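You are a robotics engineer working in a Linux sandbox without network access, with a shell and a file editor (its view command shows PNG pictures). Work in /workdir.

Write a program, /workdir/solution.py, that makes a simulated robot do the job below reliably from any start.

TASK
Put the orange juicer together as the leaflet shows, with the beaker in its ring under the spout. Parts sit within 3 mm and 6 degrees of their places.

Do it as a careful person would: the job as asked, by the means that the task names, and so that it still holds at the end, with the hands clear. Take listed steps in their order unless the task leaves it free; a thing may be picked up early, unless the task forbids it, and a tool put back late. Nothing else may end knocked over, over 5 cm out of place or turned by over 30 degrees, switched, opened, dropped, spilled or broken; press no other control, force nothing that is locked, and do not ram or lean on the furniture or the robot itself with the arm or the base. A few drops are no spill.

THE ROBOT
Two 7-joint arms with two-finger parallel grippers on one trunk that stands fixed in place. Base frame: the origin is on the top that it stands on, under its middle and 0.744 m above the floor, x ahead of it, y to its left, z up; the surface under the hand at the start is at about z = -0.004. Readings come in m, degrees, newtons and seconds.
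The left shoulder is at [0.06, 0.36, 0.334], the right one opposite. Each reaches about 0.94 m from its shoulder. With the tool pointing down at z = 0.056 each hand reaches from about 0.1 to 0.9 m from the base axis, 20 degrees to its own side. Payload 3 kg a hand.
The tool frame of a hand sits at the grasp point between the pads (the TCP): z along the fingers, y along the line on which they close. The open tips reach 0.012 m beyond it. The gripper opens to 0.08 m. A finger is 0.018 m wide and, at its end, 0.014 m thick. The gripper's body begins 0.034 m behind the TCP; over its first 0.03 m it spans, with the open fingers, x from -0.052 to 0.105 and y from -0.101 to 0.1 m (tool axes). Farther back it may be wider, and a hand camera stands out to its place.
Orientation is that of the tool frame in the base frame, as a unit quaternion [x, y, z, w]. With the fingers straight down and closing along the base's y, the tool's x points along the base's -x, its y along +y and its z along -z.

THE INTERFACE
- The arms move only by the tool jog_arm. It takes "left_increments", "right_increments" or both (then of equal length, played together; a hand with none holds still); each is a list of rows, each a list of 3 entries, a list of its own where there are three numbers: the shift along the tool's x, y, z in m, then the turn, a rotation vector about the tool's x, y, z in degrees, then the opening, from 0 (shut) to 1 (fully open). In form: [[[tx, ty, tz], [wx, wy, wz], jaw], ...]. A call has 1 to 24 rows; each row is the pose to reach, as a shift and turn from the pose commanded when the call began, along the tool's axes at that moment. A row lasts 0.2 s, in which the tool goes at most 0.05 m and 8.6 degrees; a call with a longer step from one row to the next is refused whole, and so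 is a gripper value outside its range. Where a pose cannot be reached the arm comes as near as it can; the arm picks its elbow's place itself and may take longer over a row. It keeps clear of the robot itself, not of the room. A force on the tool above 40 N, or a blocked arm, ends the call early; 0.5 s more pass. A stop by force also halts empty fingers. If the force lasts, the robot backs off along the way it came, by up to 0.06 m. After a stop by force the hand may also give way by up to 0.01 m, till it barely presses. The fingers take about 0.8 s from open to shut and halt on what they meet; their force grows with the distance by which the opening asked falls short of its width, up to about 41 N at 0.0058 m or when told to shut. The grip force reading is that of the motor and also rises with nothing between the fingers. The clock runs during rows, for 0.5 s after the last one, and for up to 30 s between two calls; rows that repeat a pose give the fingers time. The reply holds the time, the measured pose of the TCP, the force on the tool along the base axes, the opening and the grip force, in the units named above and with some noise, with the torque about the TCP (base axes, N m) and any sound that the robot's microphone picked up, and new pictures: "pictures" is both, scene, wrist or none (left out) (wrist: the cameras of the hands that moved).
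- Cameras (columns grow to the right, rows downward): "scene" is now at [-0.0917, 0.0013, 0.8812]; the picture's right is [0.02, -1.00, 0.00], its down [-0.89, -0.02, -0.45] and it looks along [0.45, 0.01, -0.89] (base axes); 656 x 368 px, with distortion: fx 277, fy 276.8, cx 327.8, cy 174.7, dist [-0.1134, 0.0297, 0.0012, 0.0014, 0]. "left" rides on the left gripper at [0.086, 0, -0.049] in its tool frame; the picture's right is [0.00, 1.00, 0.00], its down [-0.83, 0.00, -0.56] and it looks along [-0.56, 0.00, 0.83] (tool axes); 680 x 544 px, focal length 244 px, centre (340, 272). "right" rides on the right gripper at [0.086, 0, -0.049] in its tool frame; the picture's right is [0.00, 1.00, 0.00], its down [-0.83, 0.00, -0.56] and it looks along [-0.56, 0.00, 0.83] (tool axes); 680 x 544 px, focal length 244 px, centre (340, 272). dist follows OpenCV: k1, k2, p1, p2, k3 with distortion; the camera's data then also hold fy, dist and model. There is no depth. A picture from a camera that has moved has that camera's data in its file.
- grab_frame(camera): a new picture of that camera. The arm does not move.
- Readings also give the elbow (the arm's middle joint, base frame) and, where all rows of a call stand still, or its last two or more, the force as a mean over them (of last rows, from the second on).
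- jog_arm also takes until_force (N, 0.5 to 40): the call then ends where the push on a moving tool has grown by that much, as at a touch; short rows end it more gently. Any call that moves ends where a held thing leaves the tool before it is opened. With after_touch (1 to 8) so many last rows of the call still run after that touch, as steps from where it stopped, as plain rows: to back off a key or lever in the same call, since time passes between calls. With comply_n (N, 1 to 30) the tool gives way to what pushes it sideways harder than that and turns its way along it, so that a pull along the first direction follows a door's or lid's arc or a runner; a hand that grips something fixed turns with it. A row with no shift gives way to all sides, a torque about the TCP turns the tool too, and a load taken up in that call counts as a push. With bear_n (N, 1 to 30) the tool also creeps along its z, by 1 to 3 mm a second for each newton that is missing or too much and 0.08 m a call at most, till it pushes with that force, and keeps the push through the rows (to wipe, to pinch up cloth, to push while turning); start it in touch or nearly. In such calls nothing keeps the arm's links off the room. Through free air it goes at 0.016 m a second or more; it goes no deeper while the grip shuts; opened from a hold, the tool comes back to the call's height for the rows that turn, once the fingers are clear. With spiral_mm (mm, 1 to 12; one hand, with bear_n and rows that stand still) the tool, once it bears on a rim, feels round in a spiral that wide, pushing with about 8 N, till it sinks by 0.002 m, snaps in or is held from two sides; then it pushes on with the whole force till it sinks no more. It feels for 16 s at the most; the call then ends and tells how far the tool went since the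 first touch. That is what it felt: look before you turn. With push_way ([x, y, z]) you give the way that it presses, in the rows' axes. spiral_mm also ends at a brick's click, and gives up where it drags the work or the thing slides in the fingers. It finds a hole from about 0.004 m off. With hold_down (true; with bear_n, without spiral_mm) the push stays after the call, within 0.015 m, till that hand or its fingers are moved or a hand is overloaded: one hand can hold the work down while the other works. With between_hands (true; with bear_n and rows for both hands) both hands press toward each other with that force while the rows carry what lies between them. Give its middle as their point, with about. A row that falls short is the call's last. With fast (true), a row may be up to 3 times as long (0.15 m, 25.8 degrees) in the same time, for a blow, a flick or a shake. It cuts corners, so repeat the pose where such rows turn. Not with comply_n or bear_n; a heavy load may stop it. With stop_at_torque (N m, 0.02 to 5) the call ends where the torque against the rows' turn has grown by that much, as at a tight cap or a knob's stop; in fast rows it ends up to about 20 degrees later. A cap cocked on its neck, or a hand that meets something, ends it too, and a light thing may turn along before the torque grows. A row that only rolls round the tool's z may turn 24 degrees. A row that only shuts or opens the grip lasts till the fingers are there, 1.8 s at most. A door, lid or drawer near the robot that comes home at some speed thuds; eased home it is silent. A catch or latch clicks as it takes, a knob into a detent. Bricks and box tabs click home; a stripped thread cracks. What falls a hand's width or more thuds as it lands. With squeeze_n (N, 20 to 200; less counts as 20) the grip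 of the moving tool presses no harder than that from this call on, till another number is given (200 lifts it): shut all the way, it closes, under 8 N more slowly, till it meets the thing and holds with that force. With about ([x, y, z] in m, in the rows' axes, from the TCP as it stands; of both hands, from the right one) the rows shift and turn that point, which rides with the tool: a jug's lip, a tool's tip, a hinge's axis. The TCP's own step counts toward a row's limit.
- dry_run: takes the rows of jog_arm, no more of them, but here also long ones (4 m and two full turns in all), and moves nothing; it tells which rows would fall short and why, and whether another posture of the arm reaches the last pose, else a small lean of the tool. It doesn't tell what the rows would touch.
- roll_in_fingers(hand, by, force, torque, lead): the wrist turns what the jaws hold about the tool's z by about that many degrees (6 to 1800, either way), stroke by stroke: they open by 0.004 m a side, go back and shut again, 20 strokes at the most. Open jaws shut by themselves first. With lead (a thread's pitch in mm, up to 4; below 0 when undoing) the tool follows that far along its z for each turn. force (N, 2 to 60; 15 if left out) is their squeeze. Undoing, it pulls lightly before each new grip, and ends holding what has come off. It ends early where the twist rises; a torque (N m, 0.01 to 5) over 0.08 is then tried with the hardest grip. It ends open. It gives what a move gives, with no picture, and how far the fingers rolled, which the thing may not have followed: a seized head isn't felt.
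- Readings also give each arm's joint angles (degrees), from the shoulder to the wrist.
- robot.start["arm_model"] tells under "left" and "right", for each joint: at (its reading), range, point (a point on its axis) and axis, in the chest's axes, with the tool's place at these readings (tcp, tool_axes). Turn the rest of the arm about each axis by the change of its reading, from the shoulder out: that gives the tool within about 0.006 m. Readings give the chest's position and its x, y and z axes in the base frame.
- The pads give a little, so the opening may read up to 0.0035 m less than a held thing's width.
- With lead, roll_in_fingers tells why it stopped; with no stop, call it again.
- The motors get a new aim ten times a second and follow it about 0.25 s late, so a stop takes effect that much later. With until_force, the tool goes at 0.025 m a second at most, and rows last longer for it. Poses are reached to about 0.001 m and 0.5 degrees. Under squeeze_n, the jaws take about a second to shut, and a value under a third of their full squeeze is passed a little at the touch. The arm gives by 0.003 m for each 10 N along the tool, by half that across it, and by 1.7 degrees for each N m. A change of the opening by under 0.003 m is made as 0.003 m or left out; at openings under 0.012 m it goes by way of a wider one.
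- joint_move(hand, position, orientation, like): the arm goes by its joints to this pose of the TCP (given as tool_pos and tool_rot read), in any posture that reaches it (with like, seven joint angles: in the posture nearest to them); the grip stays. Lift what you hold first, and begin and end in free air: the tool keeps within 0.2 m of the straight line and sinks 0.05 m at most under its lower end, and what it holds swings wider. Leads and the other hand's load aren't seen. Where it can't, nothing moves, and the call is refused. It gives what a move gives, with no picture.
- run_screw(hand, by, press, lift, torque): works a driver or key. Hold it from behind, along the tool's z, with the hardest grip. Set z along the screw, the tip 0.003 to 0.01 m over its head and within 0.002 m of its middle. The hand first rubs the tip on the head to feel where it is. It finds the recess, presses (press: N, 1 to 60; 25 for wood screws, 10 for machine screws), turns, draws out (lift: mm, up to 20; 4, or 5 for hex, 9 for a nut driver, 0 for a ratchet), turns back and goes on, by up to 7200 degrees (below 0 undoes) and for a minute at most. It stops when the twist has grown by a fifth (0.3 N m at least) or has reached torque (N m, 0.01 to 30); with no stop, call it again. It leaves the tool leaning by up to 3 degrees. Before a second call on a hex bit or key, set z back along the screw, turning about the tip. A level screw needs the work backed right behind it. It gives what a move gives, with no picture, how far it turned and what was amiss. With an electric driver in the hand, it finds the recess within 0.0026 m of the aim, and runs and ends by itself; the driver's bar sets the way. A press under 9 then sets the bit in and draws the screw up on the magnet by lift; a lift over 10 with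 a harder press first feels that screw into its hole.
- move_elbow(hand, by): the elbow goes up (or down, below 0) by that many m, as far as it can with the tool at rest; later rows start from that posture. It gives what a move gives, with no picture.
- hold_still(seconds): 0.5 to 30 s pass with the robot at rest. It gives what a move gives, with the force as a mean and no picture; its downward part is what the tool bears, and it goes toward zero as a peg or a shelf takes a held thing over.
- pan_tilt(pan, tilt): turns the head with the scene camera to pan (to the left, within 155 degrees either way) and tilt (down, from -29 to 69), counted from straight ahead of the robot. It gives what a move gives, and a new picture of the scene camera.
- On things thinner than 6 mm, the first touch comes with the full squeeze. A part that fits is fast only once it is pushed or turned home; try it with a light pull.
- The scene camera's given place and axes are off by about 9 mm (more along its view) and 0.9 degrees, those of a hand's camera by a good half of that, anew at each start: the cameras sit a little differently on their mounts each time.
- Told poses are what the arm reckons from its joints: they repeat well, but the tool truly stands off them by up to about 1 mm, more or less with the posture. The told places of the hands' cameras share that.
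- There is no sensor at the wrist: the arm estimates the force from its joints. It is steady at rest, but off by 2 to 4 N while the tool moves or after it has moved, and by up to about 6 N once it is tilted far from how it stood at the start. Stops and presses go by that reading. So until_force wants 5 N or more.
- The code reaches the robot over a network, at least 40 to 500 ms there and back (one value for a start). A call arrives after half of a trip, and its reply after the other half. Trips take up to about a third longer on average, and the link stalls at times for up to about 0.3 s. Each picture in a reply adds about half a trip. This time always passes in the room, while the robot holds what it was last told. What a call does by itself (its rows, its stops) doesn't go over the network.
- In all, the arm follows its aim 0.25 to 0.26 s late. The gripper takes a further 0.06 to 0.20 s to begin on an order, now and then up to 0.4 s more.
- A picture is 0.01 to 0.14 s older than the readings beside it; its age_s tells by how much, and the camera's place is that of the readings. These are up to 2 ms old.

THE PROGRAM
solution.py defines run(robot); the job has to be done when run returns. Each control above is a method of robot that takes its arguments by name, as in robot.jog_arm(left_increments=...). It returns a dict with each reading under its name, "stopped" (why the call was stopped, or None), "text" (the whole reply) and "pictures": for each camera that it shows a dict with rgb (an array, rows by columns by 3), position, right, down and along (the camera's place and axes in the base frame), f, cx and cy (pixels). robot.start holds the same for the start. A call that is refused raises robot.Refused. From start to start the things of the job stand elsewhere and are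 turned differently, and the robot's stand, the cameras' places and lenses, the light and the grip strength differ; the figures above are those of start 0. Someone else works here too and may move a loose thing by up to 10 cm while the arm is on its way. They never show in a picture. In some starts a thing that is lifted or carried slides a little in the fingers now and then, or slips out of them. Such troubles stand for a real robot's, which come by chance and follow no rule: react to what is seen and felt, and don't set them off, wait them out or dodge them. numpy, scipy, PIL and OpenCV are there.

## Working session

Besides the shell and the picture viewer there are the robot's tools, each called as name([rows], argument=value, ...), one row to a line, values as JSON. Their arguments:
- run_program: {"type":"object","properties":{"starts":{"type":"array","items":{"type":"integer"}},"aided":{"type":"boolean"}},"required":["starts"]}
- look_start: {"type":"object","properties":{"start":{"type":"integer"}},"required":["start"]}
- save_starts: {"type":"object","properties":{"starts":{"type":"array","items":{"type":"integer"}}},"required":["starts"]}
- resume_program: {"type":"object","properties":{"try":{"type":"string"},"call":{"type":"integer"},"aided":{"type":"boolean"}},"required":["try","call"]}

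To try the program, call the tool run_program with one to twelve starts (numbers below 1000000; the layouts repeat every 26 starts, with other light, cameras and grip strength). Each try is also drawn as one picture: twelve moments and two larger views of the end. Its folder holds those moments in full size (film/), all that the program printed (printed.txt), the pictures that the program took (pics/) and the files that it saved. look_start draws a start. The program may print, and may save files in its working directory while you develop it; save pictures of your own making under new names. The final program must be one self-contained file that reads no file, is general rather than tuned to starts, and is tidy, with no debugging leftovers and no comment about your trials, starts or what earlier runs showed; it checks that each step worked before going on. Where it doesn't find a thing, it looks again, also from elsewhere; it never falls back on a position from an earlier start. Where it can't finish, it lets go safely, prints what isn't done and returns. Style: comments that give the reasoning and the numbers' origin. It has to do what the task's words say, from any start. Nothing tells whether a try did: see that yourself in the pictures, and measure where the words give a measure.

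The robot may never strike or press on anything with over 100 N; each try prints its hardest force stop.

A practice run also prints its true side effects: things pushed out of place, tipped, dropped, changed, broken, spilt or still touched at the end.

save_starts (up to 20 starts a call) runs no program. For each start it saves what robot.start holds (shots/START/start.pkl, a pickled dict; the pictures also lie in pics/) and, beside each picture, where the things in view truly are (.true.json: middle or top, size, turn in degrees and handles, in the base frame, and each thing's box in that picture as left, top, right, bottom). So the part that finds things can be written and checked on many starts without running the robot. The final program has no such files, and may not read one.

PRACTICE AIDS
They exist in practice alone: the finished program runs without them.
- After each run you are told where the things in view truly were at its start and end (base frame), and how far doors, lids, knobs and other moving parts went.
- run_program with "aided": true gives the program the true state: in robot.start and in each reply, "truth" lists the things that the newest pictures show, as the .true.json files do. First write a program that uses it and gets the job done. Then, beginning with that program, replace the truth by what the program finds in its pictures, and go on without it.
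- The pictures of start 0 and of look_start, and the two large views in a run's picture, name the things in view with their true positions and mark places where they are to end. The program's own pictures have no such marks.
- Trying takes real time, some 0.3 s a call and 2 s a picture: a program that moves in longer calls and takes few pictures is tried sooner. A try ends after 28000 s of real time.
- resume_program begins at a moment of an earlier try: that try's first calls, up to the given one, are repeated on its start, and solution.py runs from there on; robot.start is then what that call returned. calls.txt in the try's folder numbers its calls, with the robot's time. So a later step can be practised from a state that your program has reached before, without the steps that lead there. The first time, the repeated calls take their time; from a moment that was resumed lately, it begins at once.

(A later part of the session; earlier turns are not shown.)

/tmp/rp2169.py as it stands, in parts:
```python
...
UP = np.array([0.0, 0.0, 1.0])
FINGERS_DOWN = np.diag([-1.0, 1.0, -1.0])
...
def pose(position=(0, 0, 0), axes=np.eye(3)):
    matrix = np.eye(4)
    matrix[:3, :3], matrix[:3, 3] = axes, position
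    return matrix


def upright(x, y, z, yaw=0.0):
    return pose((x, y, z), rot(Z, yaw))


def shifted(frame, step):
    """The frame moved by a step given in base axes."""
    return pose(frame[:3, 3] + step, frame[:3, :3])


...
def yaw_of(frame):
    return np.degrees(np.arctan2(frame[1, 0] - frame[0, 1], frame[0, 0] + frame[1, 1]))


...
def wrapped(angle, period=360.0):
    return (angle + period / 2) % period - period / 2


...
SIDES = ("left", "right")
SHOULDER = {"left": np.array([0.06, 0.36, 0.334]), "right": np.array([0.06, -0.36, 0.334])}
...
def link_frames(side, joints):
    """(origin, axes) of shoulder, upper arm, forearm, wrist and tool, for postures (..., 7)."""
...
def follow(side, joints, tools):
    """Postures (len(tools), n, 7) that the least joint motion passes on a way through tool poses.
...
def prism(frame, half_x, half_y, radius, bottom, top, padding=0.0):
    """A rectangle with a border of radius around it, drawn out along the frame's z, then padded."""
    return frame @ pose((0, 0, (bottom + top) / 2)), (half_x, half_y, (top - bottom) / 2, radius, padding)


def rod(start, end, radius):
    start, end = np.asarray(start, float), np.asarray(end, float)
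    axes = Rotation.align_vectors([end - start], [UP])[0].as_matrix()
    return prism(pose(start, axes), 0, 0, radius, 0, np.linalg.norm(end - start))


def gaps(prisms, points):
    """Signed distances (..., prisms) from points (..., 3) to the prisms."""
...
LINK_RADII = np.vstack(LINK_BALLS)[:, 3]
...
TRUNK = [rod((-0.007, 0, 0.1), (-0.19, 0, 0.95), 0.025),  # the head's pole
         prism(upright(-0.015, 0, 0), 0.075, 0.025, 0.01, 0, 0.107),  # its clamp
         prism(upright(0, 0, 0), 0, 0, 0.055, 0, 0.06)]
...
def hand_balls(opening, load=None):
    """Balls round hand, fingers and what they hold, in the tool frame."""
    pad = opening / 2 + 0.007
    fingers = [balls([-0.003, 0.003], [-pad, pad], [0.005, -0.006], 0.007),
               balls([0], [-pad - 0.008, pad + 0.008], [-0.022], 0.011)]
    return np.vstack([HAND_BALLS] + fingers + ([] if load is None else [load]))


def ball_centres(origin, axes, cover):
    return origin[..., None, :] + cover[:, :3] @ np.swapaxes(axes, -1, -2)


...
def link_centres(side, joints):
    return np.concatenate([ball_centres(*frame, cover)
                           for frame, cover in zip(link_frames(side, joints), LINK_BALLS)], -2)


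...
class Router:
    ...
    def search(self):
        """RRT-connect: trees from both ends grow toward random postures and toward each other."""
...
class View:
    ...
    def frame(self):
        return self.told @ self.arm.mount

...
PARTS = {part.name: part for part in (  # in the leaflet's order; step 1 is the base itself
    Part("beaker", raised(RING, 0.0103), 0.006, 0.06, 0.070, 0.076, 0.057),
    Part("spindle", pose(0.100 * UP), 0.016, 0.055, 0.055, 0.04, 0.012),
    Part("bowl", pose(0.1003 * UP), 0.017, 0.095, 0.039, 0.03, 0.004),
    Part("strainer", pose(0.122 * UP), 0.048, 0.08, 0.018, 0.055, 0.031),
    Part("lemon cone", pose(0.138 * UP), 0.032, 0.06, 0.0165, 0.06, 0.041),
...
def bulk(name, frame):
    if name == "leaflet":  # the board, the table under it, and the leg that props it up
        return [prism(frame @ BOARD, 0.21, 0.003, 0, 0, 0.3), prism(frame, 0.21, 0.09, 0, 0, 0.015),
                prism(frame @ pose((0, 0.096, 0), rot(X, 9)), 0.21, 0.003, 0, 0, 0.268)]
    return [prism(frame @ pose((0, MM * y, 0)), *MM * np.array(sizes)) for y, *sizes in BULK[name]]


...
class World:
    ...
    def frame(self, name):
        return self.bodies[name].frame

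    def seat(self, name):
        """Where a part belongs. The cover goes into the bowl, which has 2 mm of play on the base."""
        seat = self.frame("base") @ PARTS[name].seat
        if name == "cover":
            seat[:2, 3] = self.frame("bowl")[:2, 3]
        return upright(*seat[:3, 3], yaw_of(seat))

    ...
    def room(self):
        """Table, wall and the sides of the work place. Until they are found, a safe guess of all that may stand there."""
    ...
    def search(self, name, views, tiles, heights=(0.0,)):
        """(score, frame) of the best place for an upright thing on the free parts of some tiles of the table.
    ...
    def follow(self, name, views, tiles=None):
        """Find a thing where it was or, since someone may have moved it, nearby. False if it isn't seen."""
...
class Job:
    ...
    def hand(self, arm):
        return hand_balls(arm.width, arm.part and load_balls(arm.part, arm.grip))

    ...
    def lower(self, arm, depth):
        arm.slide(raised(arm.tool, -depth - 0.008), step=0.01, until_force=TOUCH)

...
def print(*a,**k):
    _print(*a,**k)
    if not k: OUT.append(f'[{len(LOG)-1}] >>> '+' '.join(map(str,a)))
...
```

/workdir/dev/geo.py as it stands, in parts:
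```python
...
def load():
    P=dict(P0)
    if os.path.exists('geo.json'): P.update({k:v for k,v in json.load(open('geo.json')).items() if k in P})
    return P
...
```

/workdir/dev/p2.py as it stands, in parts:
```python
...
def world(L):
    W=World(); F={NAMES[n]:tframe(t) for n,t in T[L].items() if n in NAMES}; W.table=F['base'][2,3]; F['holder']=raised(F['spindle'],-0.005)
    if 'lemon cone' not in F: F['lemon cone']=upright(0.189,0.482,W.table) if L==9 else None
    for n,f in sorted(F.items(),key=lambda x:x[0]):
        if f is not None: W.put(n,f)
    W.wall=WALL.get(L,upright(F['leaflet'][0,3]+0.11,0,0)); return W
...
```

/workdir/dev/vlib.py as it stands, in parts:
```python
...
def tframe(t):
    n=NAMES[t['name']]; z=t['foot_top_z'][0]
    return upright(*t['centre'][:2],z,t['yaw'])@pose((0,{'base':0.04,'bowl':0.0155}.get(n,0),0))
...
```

```bash
cd /workdir/dev; cat e2.py; cat c1.py; cat p2.py; cat replay.py; cat rl.py; cat vlib.py
```

```text
import re
def run(robot):
    j=Job(robot); rng=np.random.default_rng(int(abs(robot.start['left_tool_pos'][0])*1e4)); D=[]
    for arm in j.arms: arm.hop(np.array([arm.joints[0], -28, 0, 146, 0, 62, arm.joints[6]]))
    for arm in j.arms:
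        o=j.other(arm); j.park(o); s=arm.side; body=TRUNK+[(f,(*z[:4],z[4]-0.015)) for f,z in arm_prisms(o.side,o.joints)]
        def clr(Q):
            h=hand_balls(arm.width); return np.minimum(arm_clearance(s,Q,body,h),ball_clearance(body,*link_frames(s,Q)[-1],h).min(-1))
        for flip in (0,1):
          n=0
          for _ in range(400):
            if n>=(9,7)[flip]: break
            c=SHOULDER[s][:2] if flip or rng.uniform()<0.2 else SHOULDER[o.side][:2] if rng.uniform()<0.65 else np.zeros(2)
            a=rng.uniform(-70,70) if not c.any() else -np.sign(c[1])*rng.uniform(-30,85); p=np.r_[c,0]+rot(Z,a)[:,0]*rng.uniform(0.18,0.32)
            Q=reaching(s,pose(p+0.25*UP,downward(rng.uniform(0,360),rng.uniform(-40,40))),8); Q=Q[(np.abs(Q[:,4])>70)==flip]
            if len(Q): Q=Q[clr(Q)>0.045]
            if not len(Q): continue
            q=Q[awkwardness(s,Q).argmin()]
            if awkwardness(s,q)>3.5 or not j.travel(arm,q): continue
            n+=1; arm.set_jaws(rng.choice([0.04,0.06,0.076])); q=arm.joints; T0=arm.tool; k=0
            for _ in range(150):
                if k>=12: break
                R=rot(Z,rng.uniform(-70,70)+np.degrees(np.arctan2(T0[1,1],T0[0,1]))-90)@downward(0,rng.uniform(-35,35)); T1=pose(np.r_[T0[:2,3]+rng.uniform(-.07,.07,2),rng.uniform(0.01,0.14)],R)
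                tw=twist_between(T0,T1); Q=follow(s,q[None],[nudged(T0,tw*f) for f in np.linspace(0.1,1,10)])[:,0]
                if np.isnan(Q).any() or joint_room(Q).min()<3 or clr(Q).min()<0.036: continue
                d=unit(np.r_[c-T1[:2,3]+rng.normal(size=2)*0.04,0]); way=[shifted(T1,d*x) for x in np.arange(0,0.2,0.01)]; Q2=follow(s,Q[-1:],way)[:,0]; g=clr(np.nan_to_num(Q2)); e=np.argmax(g<0.0)
                if e==0 or not joint_room(Q2[:max(e-1,1)]).min()>1.5: continue
                row=lambda T:[twist_between(T0,T)[:3].tolist(),np.degrees(twist_between(T0,T)[3:]).tolist(),arm.jaw]
                r=robot.dry_run(**{s+'_increments':[row(T1),row(way[e])]}); k+=1
                D.append(dict(side=s,q0=q,oq=o.joints,w=arm.width,T0=T0,T1=T1,T2=way[e],q1=Q[-1],text=r['text']))
    pickle.dump(D,open('probe.pkl','wb')); print(len(D),D[-1]['text'],time.process_time())
import glob,pickle,re,sys
exec(''.join(open(f).read() for f in sorted(glob.glob('src/*.py'))))
np.set_printoptions(precision=0,suppress=True,linewidth=200)
NM=['pole','clamp','foot','Lcol','Lbase','Lplate','Rcol','Rbase','Rplate']
def clear(side,Q,oq,w):
    Q=np.atleast_2d(Q); hand=hand_balls(w); C=np.hstack([link_centres(side,Q),ball_centres(*link_frames(side,Q)[-1],hand)]); R=np.r_[LINK_RADII,hand[:,3]]
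    g=gaps(TRUNK,C[:,8:])-R[8:,None]; i=np.unravel_index(g.argmin(),g.shape); out=f'trunk {g.min()*1000:.0f} ball {i[1]+8} {NM[i[2]]}'
    O=link_centres([s for s in SIDES if s!=side][0],np.array(oq)); g=np.linalg.norm(C[:,:,None]-O,axis=3)-R[:,None]-LINK_RADII; i=np.unravel_index(g.argmin(),g.shape); out+=f' | other {g.min()*1000:.0f} {i[1]}-{i[2]}'
    g=np.linalg.norm(C[:,16:,None]-C[:,None,:8],axis=3)-R[16:,None]-LINK_RADII[:8]; i=np.unravel_index(g.argmin(),g.shape); out+=f' | own {g.min()*1000:.0f} {i[1]+16}-{i[2]}'
    g=np.linalg.norm(C[:,25:,None]-C[:,None,13:19],axis=3)-R[25:,None]-LINK_RADII[13:19]; i=np.unravel_index(g.argmin(),g.shape); out+=f' | fore {g.min()*1000:.0f} {i[1]+25}-{i[2]+13}'
    return out
if __name__=='__main__':
  for d in sorted(glob.glob(f'../runs/{sys.argv[1]}*')):
    L=pickle.load(open(d+'/log.pkl','rb')); R={}; seen=set()
    for i,(c,a,r) in enumerate(L):
        if isinstance(r,str):
            s=a['hand']; o=[x for x in SIDES if x!=s][0]; q0=np.array(R[s+'_joint angles']); key=tuple(np.round(a['position'],1))
            if key in seen: continue
            seen.add(key); Q=np.linspace(q0,a['like'],40); p=link_frames(s,Q)[-1][0]
            print(d[-2:],i,s[0],R[s+'_grip_width'],q0,np.array(a['like']),clear(s,Q,R[o+'_joint angles'],R[s+'_grip_width']),f'stray {np.linalg.norm(p-np.linspace(p[0],p[-1],40),axis=1).max():.2f}'); continue
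        if c=='dry_run' and 'short' in r['text']:
            s=list(a)[0].split('_')[0]; o=[x for x in SIDES if x!=s][0]; q0=np.array(R[s+'_joint angles']); key=tuple(q0.round(-1))
            if key in seen: continue
            seen.add(key); m=re.search(r'\(row (\d+): (.*?); short by ([\d.]+)',r['text']); row=np.array(a[s+'_increments'][int(m[1])-1][0]); row*=1-float(m[3])/np.linalg.norm(row)
            q=follow(s,q0[None],[tool_pose(s,q0)@pose(row)])[0]; print(d[-2:],i,s[0],'DRY',m[2][-22:],q[0],clear(s,q,R[o+'_joint angles'],R[s+'_grip_width']))
        R.update(r)
import glob,pickle,time,sys
exec(''.join(open(f).read() for f in sorted(glob.glob('src/*.py'))))
from vlib import NAMES,tframe
T=pickle.load(open('truths.pkl','rb')); WALL={**pickle.load(open('walls0.pkl','rb')),**pickle.load(open('walls1.pkl','rb'))}
def world(L):
    W=World(); F={NAMES[n]:tframe(t) for n,t in T[L].items() if n in NAMES}; W.table=F['base'][2,3]; F['holder']=raised(F['spindle'],-0.005)
    if 'lemon cone' not in F: F['lemon cone']=upright(0.189,0.482,W.table) if L==9 else None
    for n,f in sorted(F.items(),key=lambda x:x[0]):
        if f is not None: W.put(n,f)
    W.wall=WALL.get(L,upright(F['leaflet'][0,3]+0.11,0,0)); return W
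def padded(ps,g): return [(f,(*s[:4],s[4]+g)) for f,s in ps]
if __name__=='__main__':
  for L in range(int(sys.argv[1]),26,2):
    W=world(L); out=[]
    for n,part in PARTS.items():
        if n not in W.bodies: out.append(n+'?'); continue
        res=[]; seat=W.seat(n); pk={}; pt={}
        for s in SIDES:
            body=padded(TRUNK,0.021)+padded(arm_prisms([x for x in SIDES if x!=s][0],PARK),0.006)+W.room(); hand=hand_balls(part.opening)
            for pitch in (0,15,-15,30,-30,45,-45):
                for g in grips(part,pitch):
                    p=find_approaches(s,ways_to_pick(part,W.frame(n),g),body+W.things([n]),hand,PARK)
                    q=find_approaches(s,ways_to_seat(part,seat,g),body+W.things([n]+W.installed[1:]),hand,PARK)
                    fl=lambda a:'*' if abs(a.joints[4])>70 else ''
                    if p: pk[s[0]+str(pitch)+fl(p[0])]=1
                    if q: pt[s[0]+str(pitch)+fl(q[0])]=1
                    if p and q: res.append((round(p[0].cost+q[0].cost+abs(pitch)/15,1),f'{s[0]}{pitch}{fl(p[0])}/{fl(q[0])}'))
        res.sort(); res=list({k:c for c,k in res[::-1]}.items()); res.sort(key=lambda x:x[1])
        if not res or res[0][1]>3.5 or '*' in res[0][0]: out.append(f"\n   {n} {W.frame(n)[:2,3].round(2)} "+(' '.join(f'{k}:{c}' for k,c in res[:5]) if res else f'NONE pick {list(pk)} put {list(pt)}'))
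        W.put(n,seat); W.installed.append(n)
    if out: print(L,*out,flush=True)
# replays a try's replies into the current source; stops where the calls differ
import glob,sys,os,pickle
def source(): return ''.join(open(f).read() for f in sorted(glob.glob('/workdir/dev/src/*.py'))+['/workdir/dev/tail.py'])
class End(BaseException): pass
def folder(n): return glob.glob(f'/workdir/runs/*{n}')[-1]
def reply(d,L,i):
    import cv2
    c,a,r=L[i]; r=dict(r); r['pictures']={k:dict(p) for k,p in r['pictures'].items()}
    for k,p in r['pictures'].items():
        fs=sorted(glob.glob(f'{d}/pics/*_{k}.png')); n=sum(1 for e in L[:i] if not isinstance(e[2],str) and k in e[2]['pictures'])
        n-=sum(1 for e in L if not isinstance(e[2],str) and k in e[2]['pictures'])-len(fs)
        p['file']=fs[n] if fs else None
        p['rgb']=cv2.imread(fs[n])[...,::-1].copy() if fs and n>=0 else None
    return r
class Robot:
    class Refused(Exception): pass
    def __init__(s,n,upto=10**9): s.d=folder(n); s.L=pickle.load(open(s.d+'/log.pkl','rb')); s.i=0; s.start=reply(s.d,s.L,0); s.upto=upto
    def __getattr__(s,c):
        def f(**a):
            s.i+=1
            if s.i>=len(s.L) or s.i>s.upto or s.L[s.i][0]!=c: raise End(f'at {s.i}: {c}')
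            if isinstance(s.L[s.i][2],str): raise s.Refused(s.L[s.i][2])
            return reply(s.d,s.L,s.i)
        return f
def replay(n,upto=10**9,own=False,echo=True):
    src=open(folder(n)+'/solution.py').read() if own else source(); fn=f'/tmp/rp{os.getpid()}.py'; open(fn,'w').write(src)
    import importlib.util; sp=importlib.util.spec_from_file_location('rp',fn); m=importlib.util.module_from_spec(sp); sys.modules['rp']=m; sp.loader.exec_module(m)
    m.ECHO=echo; R=Robot(n,upto); jobs=[]; m.wrap(m.Job,'__init__',lambda r,b,j,*a:jobs.append(j)); m.note('start',{},R.start)
    try: m._run(R)
    except End as e: print('END',e)
    return m,jobs[0]
if __name__=='__main__': replay(sys.argv[1],own='own' in sys.argv)
# views and truths of a try, with the mounts that it printed
from vlib import *
import replay,re
class Try:
    def __init__(s,n):
        s.d=replay.folder(n); s.L=pickle.load(open(s.d+'/log.pkl','rb')); s.txt=open(s.d+'/dev.txt').read(); s.A={k:FakeArm(k) for k in SIDES}; s.n=n
        for k,m in zip(SIDES,re.findall(r'array\(\[(.*?)\]\)',s.txt)[:2]):
            t=np.array([float(x) for x in m.split(',')]); s.A[k].mount=nudged(np.eye(4),np.r_[t[:3]/1000,np.radians(t[3:])])
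    def readings(s,i):
        R={}
        for c,a,r in s.L[:i+1]:
            if not isinstance(r,str): R.update(r)
        return R
    def truth(s,i):
        return truths([r for c,a,r in s.L[:i+1] if not isinstance(r,str)])
    def view(s,i):
        cam=s.L[i][1]['camera']; e={**s.readings(i),**replay.reply(s.d,s.L,i)['pictures'][cam],'cam':cam}; v=mkview(e,s.A[cam]); v.i=i; return v
    def find(s,pat): return [int(m[1]) for m in re.finditer(r'\[(\d+)\].*'+pat,s.txt)]
    def grips(s,name):
        out=[]; cur=''
        for l in s.txt.split('\n'):
            if ' PLAN ' in l: cur=l
            if '  grip ' in l and 'PLAN '+name in cur: out.append(int(l[1:l.index(']')]))
        return out
import glob,pickle,time,sys
src=''.join(open(f).read() for f in sorted(glob.glob('/workdir/dev/src/[1-6]*.py')))
exec(compile(src,'src','exec'))
np.set_printoptions(precision=2,suppress=True,linewidth=200)
NAMES={'juicer base':'base','juice beaker':'beaker','drive spindle':'spindle','spindle holder':'holder','juicer bowl':'bowl','pulp strainer':'strainer','lemon cone':'lemon cone','orange cone':'orange cone','dust cover':'cover','leaflet':'leaflet'}
class FakeArm:
    def __init__(s,side): s.side=side; s.mount=np.eye(4)
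def mkview(e,arm):
    sd=e['cam']; arm.tool=pose(e[sd+'_tool_pos'],Rotation.from_quat(e[sd+'_tool_rot']).as_matrix()); arm.width=e[sd+'_grip_width']
    v=View(arm,e); v.rgb=e['rgb']; v.e=e; return v
def tframe(t):
    n=NAMES[t['name']]; z=t['foot_top_z'][0]
    return upright(*t['centre'][:2],z,t['yaw'])@pose((0,{'base':0.04,'bowl':0.0155}.get(n,0),0))
def truths(entries):
    T={}
    for e in entries:
        for t in e.get('truth',[]):
            if t['name'] in NAMES: T[NAMES[t['name']]]=tframe(t)
    if 'holder' in T: T['holder'][2,3]=T['base'][2,3] if 'base' in T else T['holder'][2,3]-0.005
    elif 'spindle' in T: T['holder']=raised(T['spindle'],-0.005)
    return T
def survey(n):
    L=pickle.load(open(glob.glob(f'/workdir/runs/01[56]_start{n}/log.pkl')[0],'rb')); A={s:FakeArm(s) for s in SIDES}
    return A,[mkview(e,A[e['cam']]) for e in L[1:]],truths(L)
STARTS=[26,27,28,29,30,32,34,35,37,41,45,47,49,51]
def overlay(v,bodies,others=(),size=400,whole=False,label=''):
    O=[v.outline(b,list(others)+list(bodies)+v.fingers) for b in bodies]
    U=np.vstack([v.pixels(o[0]) for o in O]); N=np.vstack([o[1] for o in O]); k=v.shows(U); U=U[k]; N=N[k]
    if whole or not len(U): c0=np.array([340,272.]); s=size/680
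    else: c0=(U.min(0)+U.max(0))/2; s=min(size*0.88/max(np.ptp(U,axis=0).max(),1),7)
    M=np.array([[s,0,size/2-s*c0[0]],[0,s,size/2-s*c0[1]]]); im=cv2.warpAffine(v.rgb[...,::-1].copy(),M,(size,size),flags=cv2.INTER_CUBIC); im=((im/255.)**0.65*255).astype(np.uint8)
    for u in U: cv2.circle(im,tuple(np.round((u*s+M[:,2])*8).astype(int)),7,(0,255,0),-1,cv2.LINE_AA,3)
    cv2.putText(im,label,(5,18),0,0.55,(0,255,255),1)
    return im
def show(ims,n=5,fn='/tmp/m.png'):
    ims=list(ims)
    while len(ims)%n: ims.append(ims[0]*0)
    cv2.imwrite(fn,np.vstack([np.hstack(ims[i:i+n]) for i in range(0,len(ims),n)]))
def mm6(t): return np.r_[t[:3]*1000,np.degrees(t[3:])]

def log13():
    return sum((pickle.load(open(f'/workdir/runs/{f}_start13/log.pkl','rb')) for f in ('010','013','014')),[])
```

```bash
cd /workdir/dev; cat > k1.py <<'E'
import glob,pickle,re,sys,collections
exec(''.join(open(f).read() for f in sorted(glob.glob('src/*.py'))))
D=sum((pickle.load(open(f,'rb')) for f in sorted(glob.glob('../runs/021_*/probe.pkl'))),[])
print(len(D))
c=collections.Counter(re.sub(r'-?[\d.]+','#',d['text'])[:260] for d in D)
for k,v in c.most_common(20): print(v,k)
for d in D[:4]: print(d['text'])
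E
python3 k1.py
```

```text
1156
415 every row is in reach
265 left hand would fall short: row # (row #: the arm would meet the robot's body; short by # m and # degrees; no clear posture reaches the last pose from here; it does with the tool turned by [#, #, #] degrees about the base axes)
229 right hand would fall short: row # (row #: the arm would meet the robot's body; short by # m and # degrees; no clear posture reaches the last pose from here; it does with the tool turned by [#, #, #] degrees about the base axes)
53 left hand would fall short: row # (row #: the arm would meet the robot's body; short by # m and # degrees; no clear posture reaches the last pose from here)
49 left hand would fall short: row # (row #: the arm would meet the other arm; short by # m and # degrees; no clear posture reaches the last pose from here; it does with the tool turned by [#, #, #] degrees about the base axes)
35 right hand would fall short: row # (row #: the arm would meet the robot's body; short by # m and # degrees; no clear posture reaches the last pose from here)
32 right hand would fall short: row # (row #: the arm would meet the other arm; short by # m and # degrees; no clear posture reaches the last pose from here; it does with the tool turned by [#, #, #] degrees about the base axes)
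31 right hand would fall short: row # (row #: the arm would meet the robot's body; short by # m and # degrees; another posture of the arm reaches the last pose)
23 left hand would fall short: row # (row #: the arm would meet the robot's body; short by # m and # degrees; another posture of the arm reaches the last pose)
9 left hand would fall short: row # (row #: the arm would meet the other arm; short by # m and # degrees; no clear posture reaches the last pose from here)
7 right hand would fall short: row # (row #: the arm would meet the other arm; short by # m and # degrees; no clear posture reaches the last pose from here)
2 left hand would fall short: row #, # (row #: the arm would meet the other arm; short by # m and # degrees; no clear posture reaches the last pose from here; it does with the tool turned by [#, #, #] degrees about the base axes)
1 left hand would fall short: row # (row #: joint #, # at its end (# is at the shoulder); short by # m and # degrees; another posture of the arm reaches the last pose)
1 left hand would fall short: row # (row #: joint # at its end (# is at the shoulder); short by # m and # degrees; no clear posture reaches the last pose from here; it does with the tool turned by [#, #, #] degrees about the base axes)
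1 left hand would fall short: row # (row #: joint #, # at its end (# is at the shoulder); short by # m and # degrees; no clear posture reaches the last pose from here; it does with the tool turned by [#, #, #] degrees about the base axes)
1 left hand would fall short: row #, # (row #: the arm would meet the robot's body; short by # m and # degrees; no clear posture reaches the last pose from here; it does with the tool turned by [#, #, #] degrees about the base axes)
1 right hand would fall short: row # (row #: joint # at its end (# is at the shoulder); short by # m and # degrees; another posture of the arm reaches the last pose)
1 right hand would fall short: row # (row #: joint # at its end (# is at the shoulder); short by # m and # degrees; no clear posture reaches the last pose from here; it does with the tool turned by [#, #, #] degrees about the base axes)
left hand would fall short: row 2 (row 2: the arm would meet the robot's body; short by 0.025 m and 0.0 degrees; no clear posture reaches the last pose from here; it does with the tool turned by [-3.0, 27.0, 13.0] degrees about the base axes)
every row is in reach
left hand would fall short: row 2 (row 2: the arm would meet the other arm; short by 0.027 m and 0.0 degrees; no clear posture reaches the last pose from here; it does with the tool turned by [-18.0, 24.0, 5.0] degrees about the base axes)
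left hand would fall short: row 2 (row 2: the arm would meet the other arm; short by 0.016 m and 0.0 degrees; no clear posture reaches the last pose from here; it does with the tool turned by [-14.0, -4.0, -5.0] degrees about the base axes)
```

```bash
cd /workdir/dev; cat > k2.py <<'E'
import glob,pickle,re,sys,collections
exec(''.join(open(f).read() for f in sorted(glob.glob('src/*.py'))))
np.set_printoptions(precision=0,suppress=True,linewidth=200)
D=sum((pickle.load(open(f,'rb')) for f in sorted(glob.glob('../runs/021_*/probe.pkl'))),[])
NM=['pole','clamp','foot','Lcol','Lbase','Lplate','Rcol','Rbase','Rplate']
E=[]
for d in D:
    t=d['text']
    if 'row 1' in t or 'joint' in t: continue
    m=re.search(r'short by ([\d.]+)',t); back=float(m[1]) if m else 0
    kind='free' if not m else 'other' if 'other arm' in t else 'body'
    v=(d['T2']-d['T1'])[:3,3]; L=np.linalg.norm(v)
    way=[shifted(d['T1'],v/L*x) for x in np.linspace(0,L-back,12)]
    Q=follow(d['side'],d['q1'][None],way)[:,0]
    if np.isnan(Q).any(): continue
    E.append({**d,'kind':kind,'q':Q[-1],'Q':Q,'T':way[-1],'back':back,'L':L,'hand':'no clear posture' in t})
pickle.dump(E,open('probeE.pkl','wb'))
S=collections.defaultdict(list)
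for e in E:
    s=e['side']; Q=e['q'][None]; hand=hand_balls(e['w']); C=np.hstack([link_centres(s,Q),ball_centres(*link_frames(s,Q)[-1],hand)])[0]; R=np.r_[LINK_RADII,hand[:,3]]
    g=gaps(TRUNK,C[8:])-R[8:,None]; i=np.unravel_index(g.argmin(),g.shape); nm=NM[i[1]]
    if nm[0] in 'LR': nm=('own' if nm[0].lower()==s[0] else 'oth')+nm[1:]
    c=[(g.min(),i[0]+8,nm)]
    O=link_centres([x for x in SIDES if x!=s][0],e['oq']); g=np.linalg.norm(C[:,None]-O,axis=2)-R[:,None]-LINK_RADII; i=np.unravel_index(g.argmin(),g.shape); c.append((g.min(),i[0],'otherarm'))
    g=np.linalg.norm(C[16:,None]-C[None,:8],axis=2)-R[16:,None]-LINK_RADII[:8]; i=np.unravel_index(g.argmin(),g.shape); c.append((g.min(),i[0]+16,'ownsh'))
    g,b,n=min(c)
    nl=len(LINK_RADII)
    bn=str(b) if b<nl else 'under' if b<nl+18 else 'body' if b<nl+23 else 'box' if b<nl+25 else 'cam' if b<nl+27 else 'stalk' if b<nl+29 else 'finger'
    S[(n,bn,e['kind'])].append(g*1000)
for k in sorted(S): print(k,len(S[k]),np.percentile(S[k],[0,10,50,90,100]))
E
OMP_NUM_THREADS=1 python3 k2.py
```

```text
('clamp', '21', 'body') 1 [10. 10. 10. 10. 10.]
('clamp', '25', 'free') 4 [-2. -2. -1. -0. -0.]
('clamp', '27', 'free') 1 [-1. -1. -1. -1. -1.]
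('clamp', '28', 'free') 1 [-1. -1. -1. -1. -1.]
('clamp', 'body', 'body') 1 [15. 15. 15. 15. 15.]
('clamp', 'body', 'free') 20 [-9. -8. -4. -1. -0.]
('clamp', 'box', 'free') 8 [-9. -8. -5. -1. -1.]
('clamp', 'cam', 'body') 1 [2. 2. 2. 2. 2.]
('clamp', 'cam', 'free') 17 [-9. -7. -4. -1. -0.]
('clamp', 'finger', 'body') 2 [0. 1. 2. 3. 3.]
('clamp', 'finger', 'free') 46 [-9. -8. -4. -1. -0.]
('clamp', 'stalk', 'free') 1 [-4. -4. -4. -4. -4.]
('clamp', 'under', 'body') 1 [0. 0. 0. 0. 0.]
('clamp', 'under', 'free') 43 [-9. -7. -3. -1. -0.]
('foot', 'finger', 'body') 1 [5. 5. 5. 5. 5.]
('foot', 'finger', 'free') 1 [-1. -1. -1. -1. -1.]
('othbase', '25', 'body') 9 [-0.  5. 12. 17. 17.]
('othbase', '25', 'free') 5 [-6. -6. -2. -0. -0.]
('othbase', '25', 'other') 2 [11. 12. 16. 20. 21.]
('othbase', '27', 'body') 3 [22. 22. 24. 30. 31.]
('othbase', '28', 'body') 2 [32. 32. 33. 34. 35.]
('othbase', 'body', 'body') 59 [17. 18. 21. 25. 29.]
('othbase', 'body', 'other') 2 [17. 18. 20. 22. 23.]
('othbase', 'box', 'body') 17 [23. 24. 25. 29. 31.]
('othbase', 'box', 'other') 1 [22. 22. 22. 22. 22.]
('othbase', 'cam', 'body') 47 [ 3. 12. 17. 24. 27.]
('othbase', 'cam', 'other') 1 [14. 14. 14. 14. 14.]
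('othbase', 'finger', 'body') 14 [22. 23. 26. 28. 28.]
('othbase', 'under', 'body') 165 [11. 14. 18. 22. 26.]
('othbase', 'under', 'other') 7 [18. 19. 23. 26. 28.]
('othcol', '21', 'body') 6 [ 3.  5. 16. 23. 24.]
('othcol', '21', 'free') 2 [-7. -7. -5. -3. -3.]
('othcol', '21', 'other') 2 [ 7.  7. 10. 13. 13.]
('othcol', '22', 'body') 11 [ 4.  5. 15. 25. 26.]
('othcol', '22', 'free') 7 [-7. -7. -2. -1. -1.]
('othcol', '22', 'other') 5 [ 0.  2.  4. 21. 28.]
('othcol', '23', 'other') 1 [9. 9. 9. 9. 9.]
('othcol', '25', 'body') 25 [ 1.  4. 15. 22. 25.]
('othcol', '25', 'free') 20 [-9. -7. -5. -1. -1.]
('othcol', '25', 'other') 12 [ 1.  3.  7. 24. 26.]
('othcol', '28', 'other') 4 [11. 11. 14. 22. 25.]
('othcol', 'body', 'free') 3 [-4. -4. -2. -2. -2.]
('othcol', 'body', 'other') 7 [ 2.  4. 10. 14. 17.]
('othcol', 'box', 'body') 3 [21. 22. 24. 25. 26.]
('othcol', 'cam', 'body') 2 [-0.  0.  3.  6.  6.]
('othcol', 'cam', 'free') 19 [-9. -6. -3. -0. -0.]
('othcol', 'cam', 'other') 9 [-4. -1.  4. 15. 19.]
('othcol', 'under', 'body') 15 [-1.  4. 16. 24. 26.]
('othcol', 'under', 'free') 11 [-6. -4. -2. -1. -1.]
('othcol', 'under', 'other') 15 [-2. -2.  9. 15. 21.]
('otherarm', '21', 'body') 1 [33. 33. 33. 33. 33.]
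('otherarm', '21', 'free') 2 [-3. -3. -3. -3. -3.]
('otherarm', '21', 'other') 2 [16. 17. 19. 21. 22.]
('otherarm', '22', 'body') 2 [21. 21. 23. 24. 25.]
('otherarm', '22', 'other') 25 [ 4.  6. 11. 19. 32.]
('otherarm', '23', 'other') 1 [14. 14. 14. 14. 14.]
('othplate', 'cam', 'body') 1 [26. 26. 26. 26. 26.]
('othplate', 'finger', 'body') 1 [16. 16. 16. 16. 16.]
('othplate', 'under', 'body') 1 [25. 25. 25. 25. 25.]
('ownbase', '25', 'body') 4 [ 1.  1.  3.  8. 10.]
('ownbase', '25', 'free') 1 [-1. -1. -1. -1. -1.]
('ownbase', '27', 'body') 1 [24. 24. 24. 24. 24.]
('ownbase', 'body', 'body') 19 [14. 15. 20. 26. 29.]
('ownbase', 'cam', 'body') 28 [ 6. 13. 17. 25. 29.]
('ownbase', 'under', 'body') 45 [11. 13. 19. 24. 30.]
('owncol', '21', 'free') 1 [-7. -7. -7. -7. -7.]
('owncol', '22', 'body') 1 [5. 5. 5. 5. 5.]
('owncol', '25', 'body') 1 [1. 1. 1. 1. 1.]
('owncol', 'body', 'body') 1 [-2. -2. -2. -2. -2.]
('owncol', 'body', 'free') 1 [-2. -2. -2. -2. -2.]
('owncol', 'cam', 'body') 1 [2. 2. 2. 2. 2.]
('ownsh', '17', 'body') 1 [24. 24. 24. 24. 24.]
('ownsh', '18', 'body') 15 [ 8. 10. 16. 23. 26.]
('ownsh', '18', 'free') 73 [-12.  -9.  -6.  -1.  -0.]
('ownsh', '22', 'body') 105 [-4.  3.  8. 16. 27.]
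('ownsh', '22', 'free') 13 [-13.  -6.  -3.  -0.  -0.]
('ownsh', '23', 'body') 8 [10. 11. 13. 16. 18.]
('ownsh', '28', 'body') 1 [16. 16. 16. 16. 16.]
('pole', '10', 'free') 3 [-8. -7. -2. -1. -1.]
('pole', '12', 'free') 23 [-12.  -8.  -5.  -1.  -0.]
('pole', '13', 'body') 1 [9. 9. 9. 9. 9.]
('pole', '13', 'free') 4 [-5. -4. -3. -2. -1.]
('pole', '13', 'other') 1 [21. 21. 21. 21. 21.]
('pole', '14', 'free') 3 [-3. -3. -1. -1. -0.]
('pole', '15', 'free') 3 [-5. -5. -4. -2. -2.]
('pole', '16', 'free') 2 [-5. -5. -3. -1. -0.]
('pole', '17', 'free') 8 [-8. -7. -4. -1. -0.]
('pole', '20', 'free') 1 [-4. -4. -4. -4. -4.]
('pole', '21', 'free') 35 [-9. -7. -3. -1. -0.]
('pole', '22', 'free') 1 [-7. -7. -7. -7. -7.]
('pole', '25', 'free') 5 [-8. -8. -7. -3. -1.]
('pole', '27', 'free') 1 [-4. -4. -4. -4. -4.]
('pole', 'body', 'body') 1 [3. 3. 3. 3. 3.]
('pole', 'body', 'free') 2 [-2. -2. -1. -1. -1.]
('pole', 'cam', 'body') 2 [-3. -3. -1.  1.  1.]
('pole', 'cam', 'free') 17 [-10.  -7.  -5.  -1.  -0.]
('pole', 'finger', 'body') 2 [5. 5. 6. 6. 6.]
('pole', 'under', 'body') 8 [-4. -2.  1.  3.  4.]
('pole', 'under', 'free') 7 [-4. -4. -3. -0. -0.]
```

```bash
cd /workdir/dev; cat > k3.py <<'E'
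import glob,pickle,re,sys,collections
exec(''.join(open(f).read() for f in sorted(glob.glob('src/*.py'))))
from scipy.optimize import least_squares
np.set_printoptions(precision=1,suppress=True,linewidth=200)
E=pickle.load(open('probeE.pkl','rb')); nl=len(LINK_RADII)
C=[];O=[]
for e in E:
    s=e['side']; Q=e['q'][None]; hand=hand_balls(e['w']); C.append(np.hstack([link_centres(s,Q),ball_centres(*link_frames(s,Q)[-1],hand)])[0]); O.append(link_centres([x for x in SIDES if x!=s][0],e['oq']))
C=np.array(C); O=np.array(O); R0=np.r_[LINK_RADII,hand[:,3]]; kind=np.array([e['kind'] for e in E])
grp=[str(b) if b<nl else 'under' if b<nl+18 else 'body' if b<nl+23 else 'box' if b<nl+25 else 'cam' if b<nl+27 else 'stalk' if b<nl+29 else 'finger' for b in range(len(R0))]
grp=[{'26':'ring','27':'ring','28':'ring','29':'ring'}.get(g,g) for g in grp]
P=dict(bx=-40,bhx=40,bhy=0,br=82,btop=135,bpad=20,cr=70,ctop=200,pole=0,clamp=-5,own=5,oth=10,**{k:0 for k in ('18','21','22','23','25','ring','body','box','cam','finger')})
K=list(P); x0=np.array(list(P.values()),float)
Down=np.linalg.norm(C[:,16:,None]-C[:,None,:8],axis=3)-LINK_RADII[:8]; Down=Down.min(2)
Doth=(np.linalg.norm(C[:,:,None]-O[:,None],axis=3)-LINK_RADII).min(2)
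def model(x):
    p=dict(zip(K,x/1000)); R=R0+np.array([p.get(g,0) for g in grp])
    T=[rod((-0.007, 0, 0.1), (-0.19, 0, 0.95), 0.025+p['pole']),prism(upright(-0.015, 0, 0), 0.075, 0.025, 0.01, 0, 0.107,p['clamp'])]
    for sh in SHOULDER.values():
        f=upright(*sh[:2],0); T+=[prism(f,0,0,p['cr'],0,0.3),prism(f@pose((p['bx'],0,0)),p['bhx'],abs(p['bhy']),p['br'],-0.1,p['btop'],p['bpad'])]
    g=gaps(T,C[:,8:]).astype(float)-R[8:,None]
    return np.c_[g.min(1),(Down-R[16:]).min(1)-p['own'],(Doth-R).min(1)-p['oth']]*1000,g
def res(x):
    g=model(x)[0].min(1); return np.r_[np.where(kind=='free',np.minimum(g,0),g),(x-x0)*0.05]
r=least_squares(res,x0,loss='soft_l1',f_scale=3,diff_step=None,jac=lambda x:np.array([(res(x+d)-res(x-d))/0.6 for d in 0.3*np.eye(len(x))]).T)
print(dict(zip(K,r.x.round(1).tolist())))
g,gg=model(r.x)
for k,n in enumerate(['pole','clamp','Lcol','Lbase','Rcol','Rbase','own','oth']):
    for kd in ('body','other','free'):
        m=(g.argmin(1)==k)&(kind==kd)
        if m.any(): print(n,kd,m.sum(),np.percentile(g.min(1)[m],[0,10,50,90,100]))
E
OMP_NUM_THREADS=1 python3 k3.py
cat > k4.py <<'E'
from p2 import *
for L in range(26):
    W=world(L); out=[]
    for n in PARTS:
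        if n in W.bodies:
            for s in SIDES:
                d=W.frame(n)[:2,3]-SHOULDER[s][:2]
                if np.linalg.norm(d)<0.21: out.append(f'{n} {s[0]} d={np.linalg.norm(d):.3f} a={np.degrees(np.arctan2(d[1],d[0])):.0f}')
    print(L,out)
E
OMP_NUM_THREADS=1 python3 k4.py
```

```text
{'bx': -39.9, 'bhx': 40.0, 'bhy': -0.0, 'br': 101.9, 'btop': 152.3, 'bpad': -3.7, 'cr': 66.7, 'ctop': 200.0, 'pole': -5.9, 'clamp': -16.4, 'own': 4.8, 'oth': 9.8, '18': -13.6, '21': -13.0, '22': 0.7, '23': 7.5, '25': -23.4, 'ring': 11.8, 'body': 5.0, 'box': 8.1, 'cam': -0.2, 'finger': 9.5}
pole body 15 [-3.2  0.4  4.3  7.2  8.3]
pole free 113 [-10.3  -1.3   3.7  16.3  26.3]
clamp body 4 [ 7.2  8.1 11.3 22.4 26.7]
clamp free 144 [-2.3  1.1  7.7 14.8 39.4]
Lcol body 1 [-3.9 -3.9 -3.9 -3.9 -3.9]
Lcol other 12 [-0.1  0.9  6.9 10.8 16.5]
Lcol free 18 [-5.5 -4.1 -0.1  7.6 10.1]
Lbase body 265 [-16.5  -4.5   0.    4.8  10.1]
Lbase other 19 [-7.6 -3.   0.5  7.   7.6]
Lbase free 13 [-7.8 -6.1  0.1 13.4 14.8]
Rcol other 6 [-0.1 -0.1  5.5  7.4  7.4]
Rcol free 18 [-6.1 -4.2  0.3  2.5  3.1]
Rbase body 248 [-15.   -4.1  -0.2   3.8  23.1]
Rbase other 24 [-4.  -0.9  1.9 13.1 15.6]
Rbase free 11 [-5.4 -4.2 -1.   3.   3.3]
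own body 100 [-9.5 -2.7  1.  12.2 23.9]
own free 87 [-18.2  -6.6  -0.6   3.1   7.1]
oth body 3 [-3.2 -0.8  9.  10.3 10.6]
oth other 36 [-6.4 -4.2  0.6  9.1 21.2]
oth free 11 [-4.6 -3.6  0.6  9.5 14. ]
0 ['strainer r d=0.183 a=43', 'lemon cone l d=0.165 a=-27']
1 ['strainer r d=0.204 a=73']
2 ['bowl l d=0.198 a=15']
3 ['spindle l d=0.151 a=-50', 'strainer r d=0.181 a=47']
4 ['lemon cone l d=0.155 a=-79']
5 ['orange cone r d=0.169 a=27']
6 ['lemon cone l d=0.173 a=-25']
7 ['spindle l d=0.196 a=-59']
8 ['strainer r d=0.169 a=91']
9 ['spindle l d=0.164 a=-8', 'strainer r d=0.185 a=60', 'lemon cone l d=0.178 a=43']
10 ['strainer r d=0.204 a=-1', 'lemon cone l d=0.195 a=-101']
11 ['strainer r d=0.202 a=-10']
12 ['lemon cone l d=0.172 a=-65']
13 ['strainer r d=0.178 a=18']
14 ['strainer r d=0.196 a=18', 'lemon cone l d=0.168 a=-56']
15 ['strainer r d=0.159 a=59']
16 []
17 ['lemon cone l d=0.160 a=-41']
18 ['spindle l d=0.206 a=-24']
19 ['orange cone l d=0.161 a=-29']
20 ['strainer r d=0.194 a=63', 'lemon cone l d=0.169 a=-48']
21 ['strainer r d=0.177 a=80']
22 ['bowl l d=0.189 a=20', 'strainer r d=0.205 a=13']
23 ['lemon cone l d=0.185 a=-86']
24 ['lemon cone l d=0.133 a=-55']
25 ['lemon cone l d=0.140 a=-49']
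```

```bash
cd /workdir/dev; ls ../runs | tr '\n' ' '; cat > s1.py <<'E'
from vlib import *
for d in sorted(glob.glob('../runs/01[789]_*')+glob.glob('../runs/020*')):
    try: L=pickle.load(open(d+'/log.pkl','rb'))
    except Exception: continue
    R={}; last=None; out=[]
    for i,e in enumerate(L):
        if not isinstance(e,tuple): break
        c,a,r=e
        if isinstance(r,str): continue
        R.update(r)
        for t in r.get('truth',[]):
            if t['name']=='drive spindle':
                f=tframe(t)
                for s in SIDES:
                    T=pose(R[s+'_tool_pos'],Rotation.from_quat(R[s+'_tool_rot']).as_matrix())
                    if np.linalg.norm(T[:3,3]-t['centre'])<0.03:
                        o=(round(wrapped(yaw_of(T@pose(axes=FINGERS_DOWN))-t['yaw']-90,60)),round(R[s+'_grip_width']*1000,1),t['tilt'])
                        if o!=last: out.append(f'{i}:{o}'); last=o
    print(d[-11:],*out[:9])
E
python3 s1.py
```

```text
003_start10 004_start0 005_start0 006_start22 007_start1 008_start22 009_start0 010_start13 011_start13 012_start13 013_start13 014_start13 015_start26 015_start27 016_start28 016_start29 016_start30 016_start32 016_start34 016_start35 016_start37 016_start41 016_start45 016_start47 016_start49 016_start51 017_start0 018_start0 019_start53 019_start54 019_start55 019_start56 019_start57 019_start58 019_start59 019_start60 019_start61 019_start62 019_start63 019_start64 020_start59 021_start0 021_start1 021_start13 021_start22 /017_start0
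/018_start0 79:(-1, 40.3, 0) 82:(0, 40.3, 0) 83:(0, 11.8, 0) 84:(0, 12.0, 0) 91:(0, 12.0, 4) 92:(0, 12.0, 3) 96:(0, 12.0, 2) 97:(0, 12.0, 3) 98:(0, 12.0, 2)
019_start53
019_start54
019_start55
019_start56 86:(0, 40.0, 0) 89:(-1, 40.0, 0) 90:(0, 11.8, 0) 91:(0, 12.0, 0) 95:(0, 12.0, 2) 105:(0, 40.0, 0) 233:(15, 31.2, 0) 234:(15, 31.2, 3) 235:(15, 55.2, 3)
019_start57 106:(5, 40.0, 0) 109:(2, 40.0, 0) 110:(-1, 11.8, 0) 111:(0, 12.0, 0) 114:(0, 12.0, 1) 119:(0, 12.0, 4) 122:(0, 12.0, 3) 124:(0, 12.0, 2) 127:(1, 12.0, 1)
019_start58 96:(0, 39.4, 0) 100:(0, 11.7, 0) 101:(0, 12.1, 0) 104:(0, 12.1, 2) 108:(0, 12.1, 1) 114:(0, 39.9, 0) 378:(15, 30.4, 0) 380:(15, 55.4, 0) 468:(-16, 40.1, 1)
019_start59 76:(0, 39.5, 0) 79:(1, 39.5, 0) 80:(0, 11.8, 0) 81:(0, 12.0, 0) 84:(0, 12.0, 1) 87:(1, 12.0, 1) 89:(0, 12.0, 2) 95:(0, 40.0, 0)
019_start60
019_start61 160:(6, 39.8, 0) 163:(2, 39.8, 0) 164:(1, 11.9, 0) 165:(1, 12.0, 0) 167:(2, 12.0, 11) 168:(1, 12.0, 0) 170:(0, 12.0, 0) 171:(0, 40.0, 0) 233:(-1, 40.0, 0)
019_start62 86:(3, 40.0, 0) 89:(2, 40.0, 0) 90:(-1, 11.9, 0) 91:(0, 11.9, 0) 94:(0, 11.9, 1) 96:(0, 11.9, 2) 99:(0, 11.9, 1) 104:(0, 11.9, 2) 105:(0, 40.0, 0)
019_start63
019_start64 79:(2, 39.7, 0) 82:(3, 39.7, 0) 83:(-2, 11.9, 0) 84:(0, 11.9, 0) 87:(0, 11.9, 2) 91:(0, 11.9, 12) 96:(0, 11.9, 6) 97:(0, 11.9, 4) 100:(0, 11.9, 3)
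```

```bash
cd /workdir/dev; cat > k5.py <<'E'
from p2 import *
for L in range(26):
    W=world(L); b=W.frame('base'); s=W.seat('beaker')
    wl=[W.room()[3]]; lf=bulk('leaflet',W.frame('leaflet'))
    print(L,b[:2,3].round(2),round(yaw_of(b)),'wall',*[(gaps(wl,f[:3,3]+0.1*UP).min()*1000).round() for f in (b,s)],'leaflet',*[(gaps(lf,f[:3,3]+0.1*UP).min()*1000).round() for f in (b,s)],'trunk',*[(gaps(TRUNK,f[:3,3]+0.1*UP).min()*1000).round() for f in (b,s)],end=' | ' if L%2==0 else '\n')
E
python3 k5.py; grep -h PLAN ../runs/019_start57/dev.txt ../runs/019_start64/dev.txt | cut -c1-150; cat events.py
```

```text
0 [0.33 0.03] 88 wall 408.0 300.0 leaflet 233.0 160.0 trunk 262.0 371.0 | 1 [0.49 0.06] 92 wall 259.0 150.0 leaflet 209.0 204.0 trunk 425.0 534.0
2 [0.37 0.1 ] -84 wall 363.0 471.0 leaflet 184.0 283.0 trunk 306.0 198.0 | 3 [0.38 0.15] -109 wall 337.0 441.0 leaflet 158.0 246.0 trunk 304.0 199.0
4 [0.39 0.05] 13 wall 320.0 305.0 leaflet 135.0 169.0 trunk 321.0 345.0 | 5 [0.42 0.02] 175 wall 306.0 301.0 leaflet 143.0 127.0 trunk 353.0 359.0
6 [0.3 0.1] 55 wall 432.0 347.0 leaflet 233.0 214.0 trunk 238.0 317.0 | 7 [0.37 0.03] -124 wall 349.0 439.0 leaflet 179.0 232.0 trunk 302.0 222.0
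8 [0.5  0.01] 89 wall 200.0 92.0 leaflet 98.0 96.0 trunk 434.0 543.0 | 9 [0.24 0.17] -91 wall 445.0 554.0 leaflet 257.0 361.0 trunk 179.0 117.0
10 [0.39 0.02] -78 wall 323.0 431.0 leaflet 137.0 236.0 trunk 322.0 216.0 | 11 [ 0.34 -0.09] -89 wall 398.0 507.0 leaflet 245.0 329.0 trunk 280.0 176.0
12 [ 0.37 -0.06] 169 wall 340.0 324.0 leaflet 149.0 138.0 trunk 302.0 322.0 | 13 [ 0.55 -0.04] -101 wall 121.0 228.0 leaflet 156.0 152.0 trunk 479.0 371.0
14 [0.38 0.18] 175 wall 337.0 328.0 leaflet 157.0 159.0 trunk 284.0 254.0 | 15 [0.3  0.07] 93 wall 411.0 303.0 leaflet 221.0 131.0 trunk 232.0 341.0
16 [0.26 0.04] 94 wall 396.0 287.0 leaflet 220.0 132.0 trunk 190.0 299.0 | 17 [ 0.43 -0.01] -92 wall 288.0 397.0 leaflet 147.0 232.0 trunk 360.0 251.0
18 [0.23 0.13] 82 wall 516.0 408.0 leaflet 332.0 245.0 trunk 186.0 279.0 | 19 [0.33 0.15] 81 wall 394.0 285.0 leaflet 173.0 132.0 trunk 256.0 355.0
20 [0.27 0.09] 88 wall 428.0 319.0 leaflet 244.0 164.0 trunk 208.0 312.0 | 21 [0.19 0.07] 84 wall 451.0 342.0 leaflet 237.0 151.0 trunk 124.0 228.0
22 [0.35 0.  ] -92 wall 336.0 445.0 leaflet 195.0 288.0 trunk 279.0 170.0 | 23 [ 0.48 -0.09] -3 wall 218.0 218.0 leaflet 170.0 277.0 trunk 419.0 365.0
24 [ 0.38 -0.02] -92 wall 327.0 436.0 leaflet 148.0 248.0 trunk 309.0 200.0 | 25 [0.17 0.09] 91 wall 574.0 466.0 leaflet 360.0 264.0 trunk 120.0 220.0
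[35] PLAN beaker 2 [(1.6, 'left', 0), (2.2, 'right', 0)] cpu 0 t 53.70
[72] PLAN spindle 2 [(1.1, 'right', 0), (2.8, 'left', 0)] cpu 0 t 139.40
[97] PLAN spindle 2 [(1.1, 'right', 0), (2.8, 'left', 0)] cpu 0 t 189.60
[135] PLAN bowl 60 [(1.6, 'left', 0), (1.6, 'left', 0)] cpu 1 t 247.90
[172] PLAN strainer 2 [(1.9, 'left', 0), (3.3, 'right', 0)] cpu 0 t 306.50
[204] PLAN lemon cone 2 [(2.1, 'right', 0), (3.0, 'left', 0)] cpu 0 t 346.90
[259] PLAN orange cone 1 [(2.5, 'left', 0)] cpu 0 t 428.00
[299] PLAN cover 2 [(0.8, 'right', 0), (1.8, 'left', 0)] cpu 0 t 490.70
[35] PLAN beaker 2 [(2.9, 'right', 0), (5.0, 'left', 0)] cpu 0 t 54.30
[69] PLAN spindle 2 [(1.4, 'right', 0), (2.2, 'left', 0)] cpu 0 t 130.50
[107] PLAN bowl 64 [(0.9, 'left', 0), (1.0, 'left', 0)] cpu 1 t 201.50
[144] PLAN strainer 1 [(4.1, 'right', 0)] cpu 0 t 258.10
[228] PLAN strainer 2 [(2.6, 'right', 0), (3.2, 'left', 0)] cpu 0 t 374.20
[259] PLAN lemon cone 1 [(2.3, 'right', 0)] cpu 0 t 422.80
[305] PLAN orange cone 2 [(2.8, 'right', 0), (4.0, 'left', 0)] cpu 0 t 495.90
[338] PLAN cover 1 [(0.7, 'right', 0)] cpu 0 t 539.60
# true slides in the hand, slips, and things moved by someone else
from vlib import *
for d in sorted(sum((glob.glob(f'/workdir/runs/{a}*') for a in sys.argv[1:]),[])):
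    L=pickle.load(open(d+'/log.pkl','rb')); R={}; last={}; hold=None; n0=d.split('start')[1]
    for i,(c,a,r) in enumerate(L):
        if isinstance(r,str): continue
        R.update(r); T={NAMES[t['name']]:t for t in r.get('truth',[]) if t['name'] in NAMES}
        tools={s:pose(R[s+'_tool_pos'],Rotation.from_quat(R[s+'_tool_rot']).as_matrix()) for s in SIDES}
        s=[s for s in SIDES if R[s+'_grasp_force']>15 and R[s+'_grip_width']>0.002]
        if 'left the tool' in (r.get('stopped') or ''):
            print(n0,i,'SLIP',c,hold and hold[0],'after',hold and round(R['time']-hold[2]),'s; was at',hold and (placed(tools[hold[3]],hold[1])*1000).round(),'now',hold and hold[0] in T and (T[hold[0]]['centre'],T[hold[0]]['tilt']))
        if s and T:
            n=hold[0] if hold else min(T,key=lambda n:np.linalg.norm(T[n]['centre']-tools[s[0]][:3,3]))
            if n in T:
                p=placed(inverse(tools[s[0]]),T[n]['centre'])
                if hold and np.linalg.norm(p-hold[1])>0.002: print(n0,i,'SLIDE',n,c,[k for k in a if k in('spiral_mm','bear_n','until_force')],((p-hold[1])*1000).round(1),'tilt',T[n]['tilt'],round(180-tilt_of(tools[s[0]])),'w',R[s[0]+'_grip_width'])
                hold=(n,p,hold[2] if hold else R['time'],s[0]); last.pop(n,None); T.pop(n)
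        else: hold=None
        for n,t in T.items():
            if n in last and np.linalg.norm(np.subtract(t['centre'],last[n][0]['centre']))>0.004: print(n0,last[n][1],i,'MOVED',n,last[n][0]['centre'],last[n][0]['yaw'],t['centre'],t['yaw'],t['tilt'],'hand',[tools[s][:3,3] for s in SIDES if abs(tools[s][1,3])<0.6])
            last[n]=(t,i)
```

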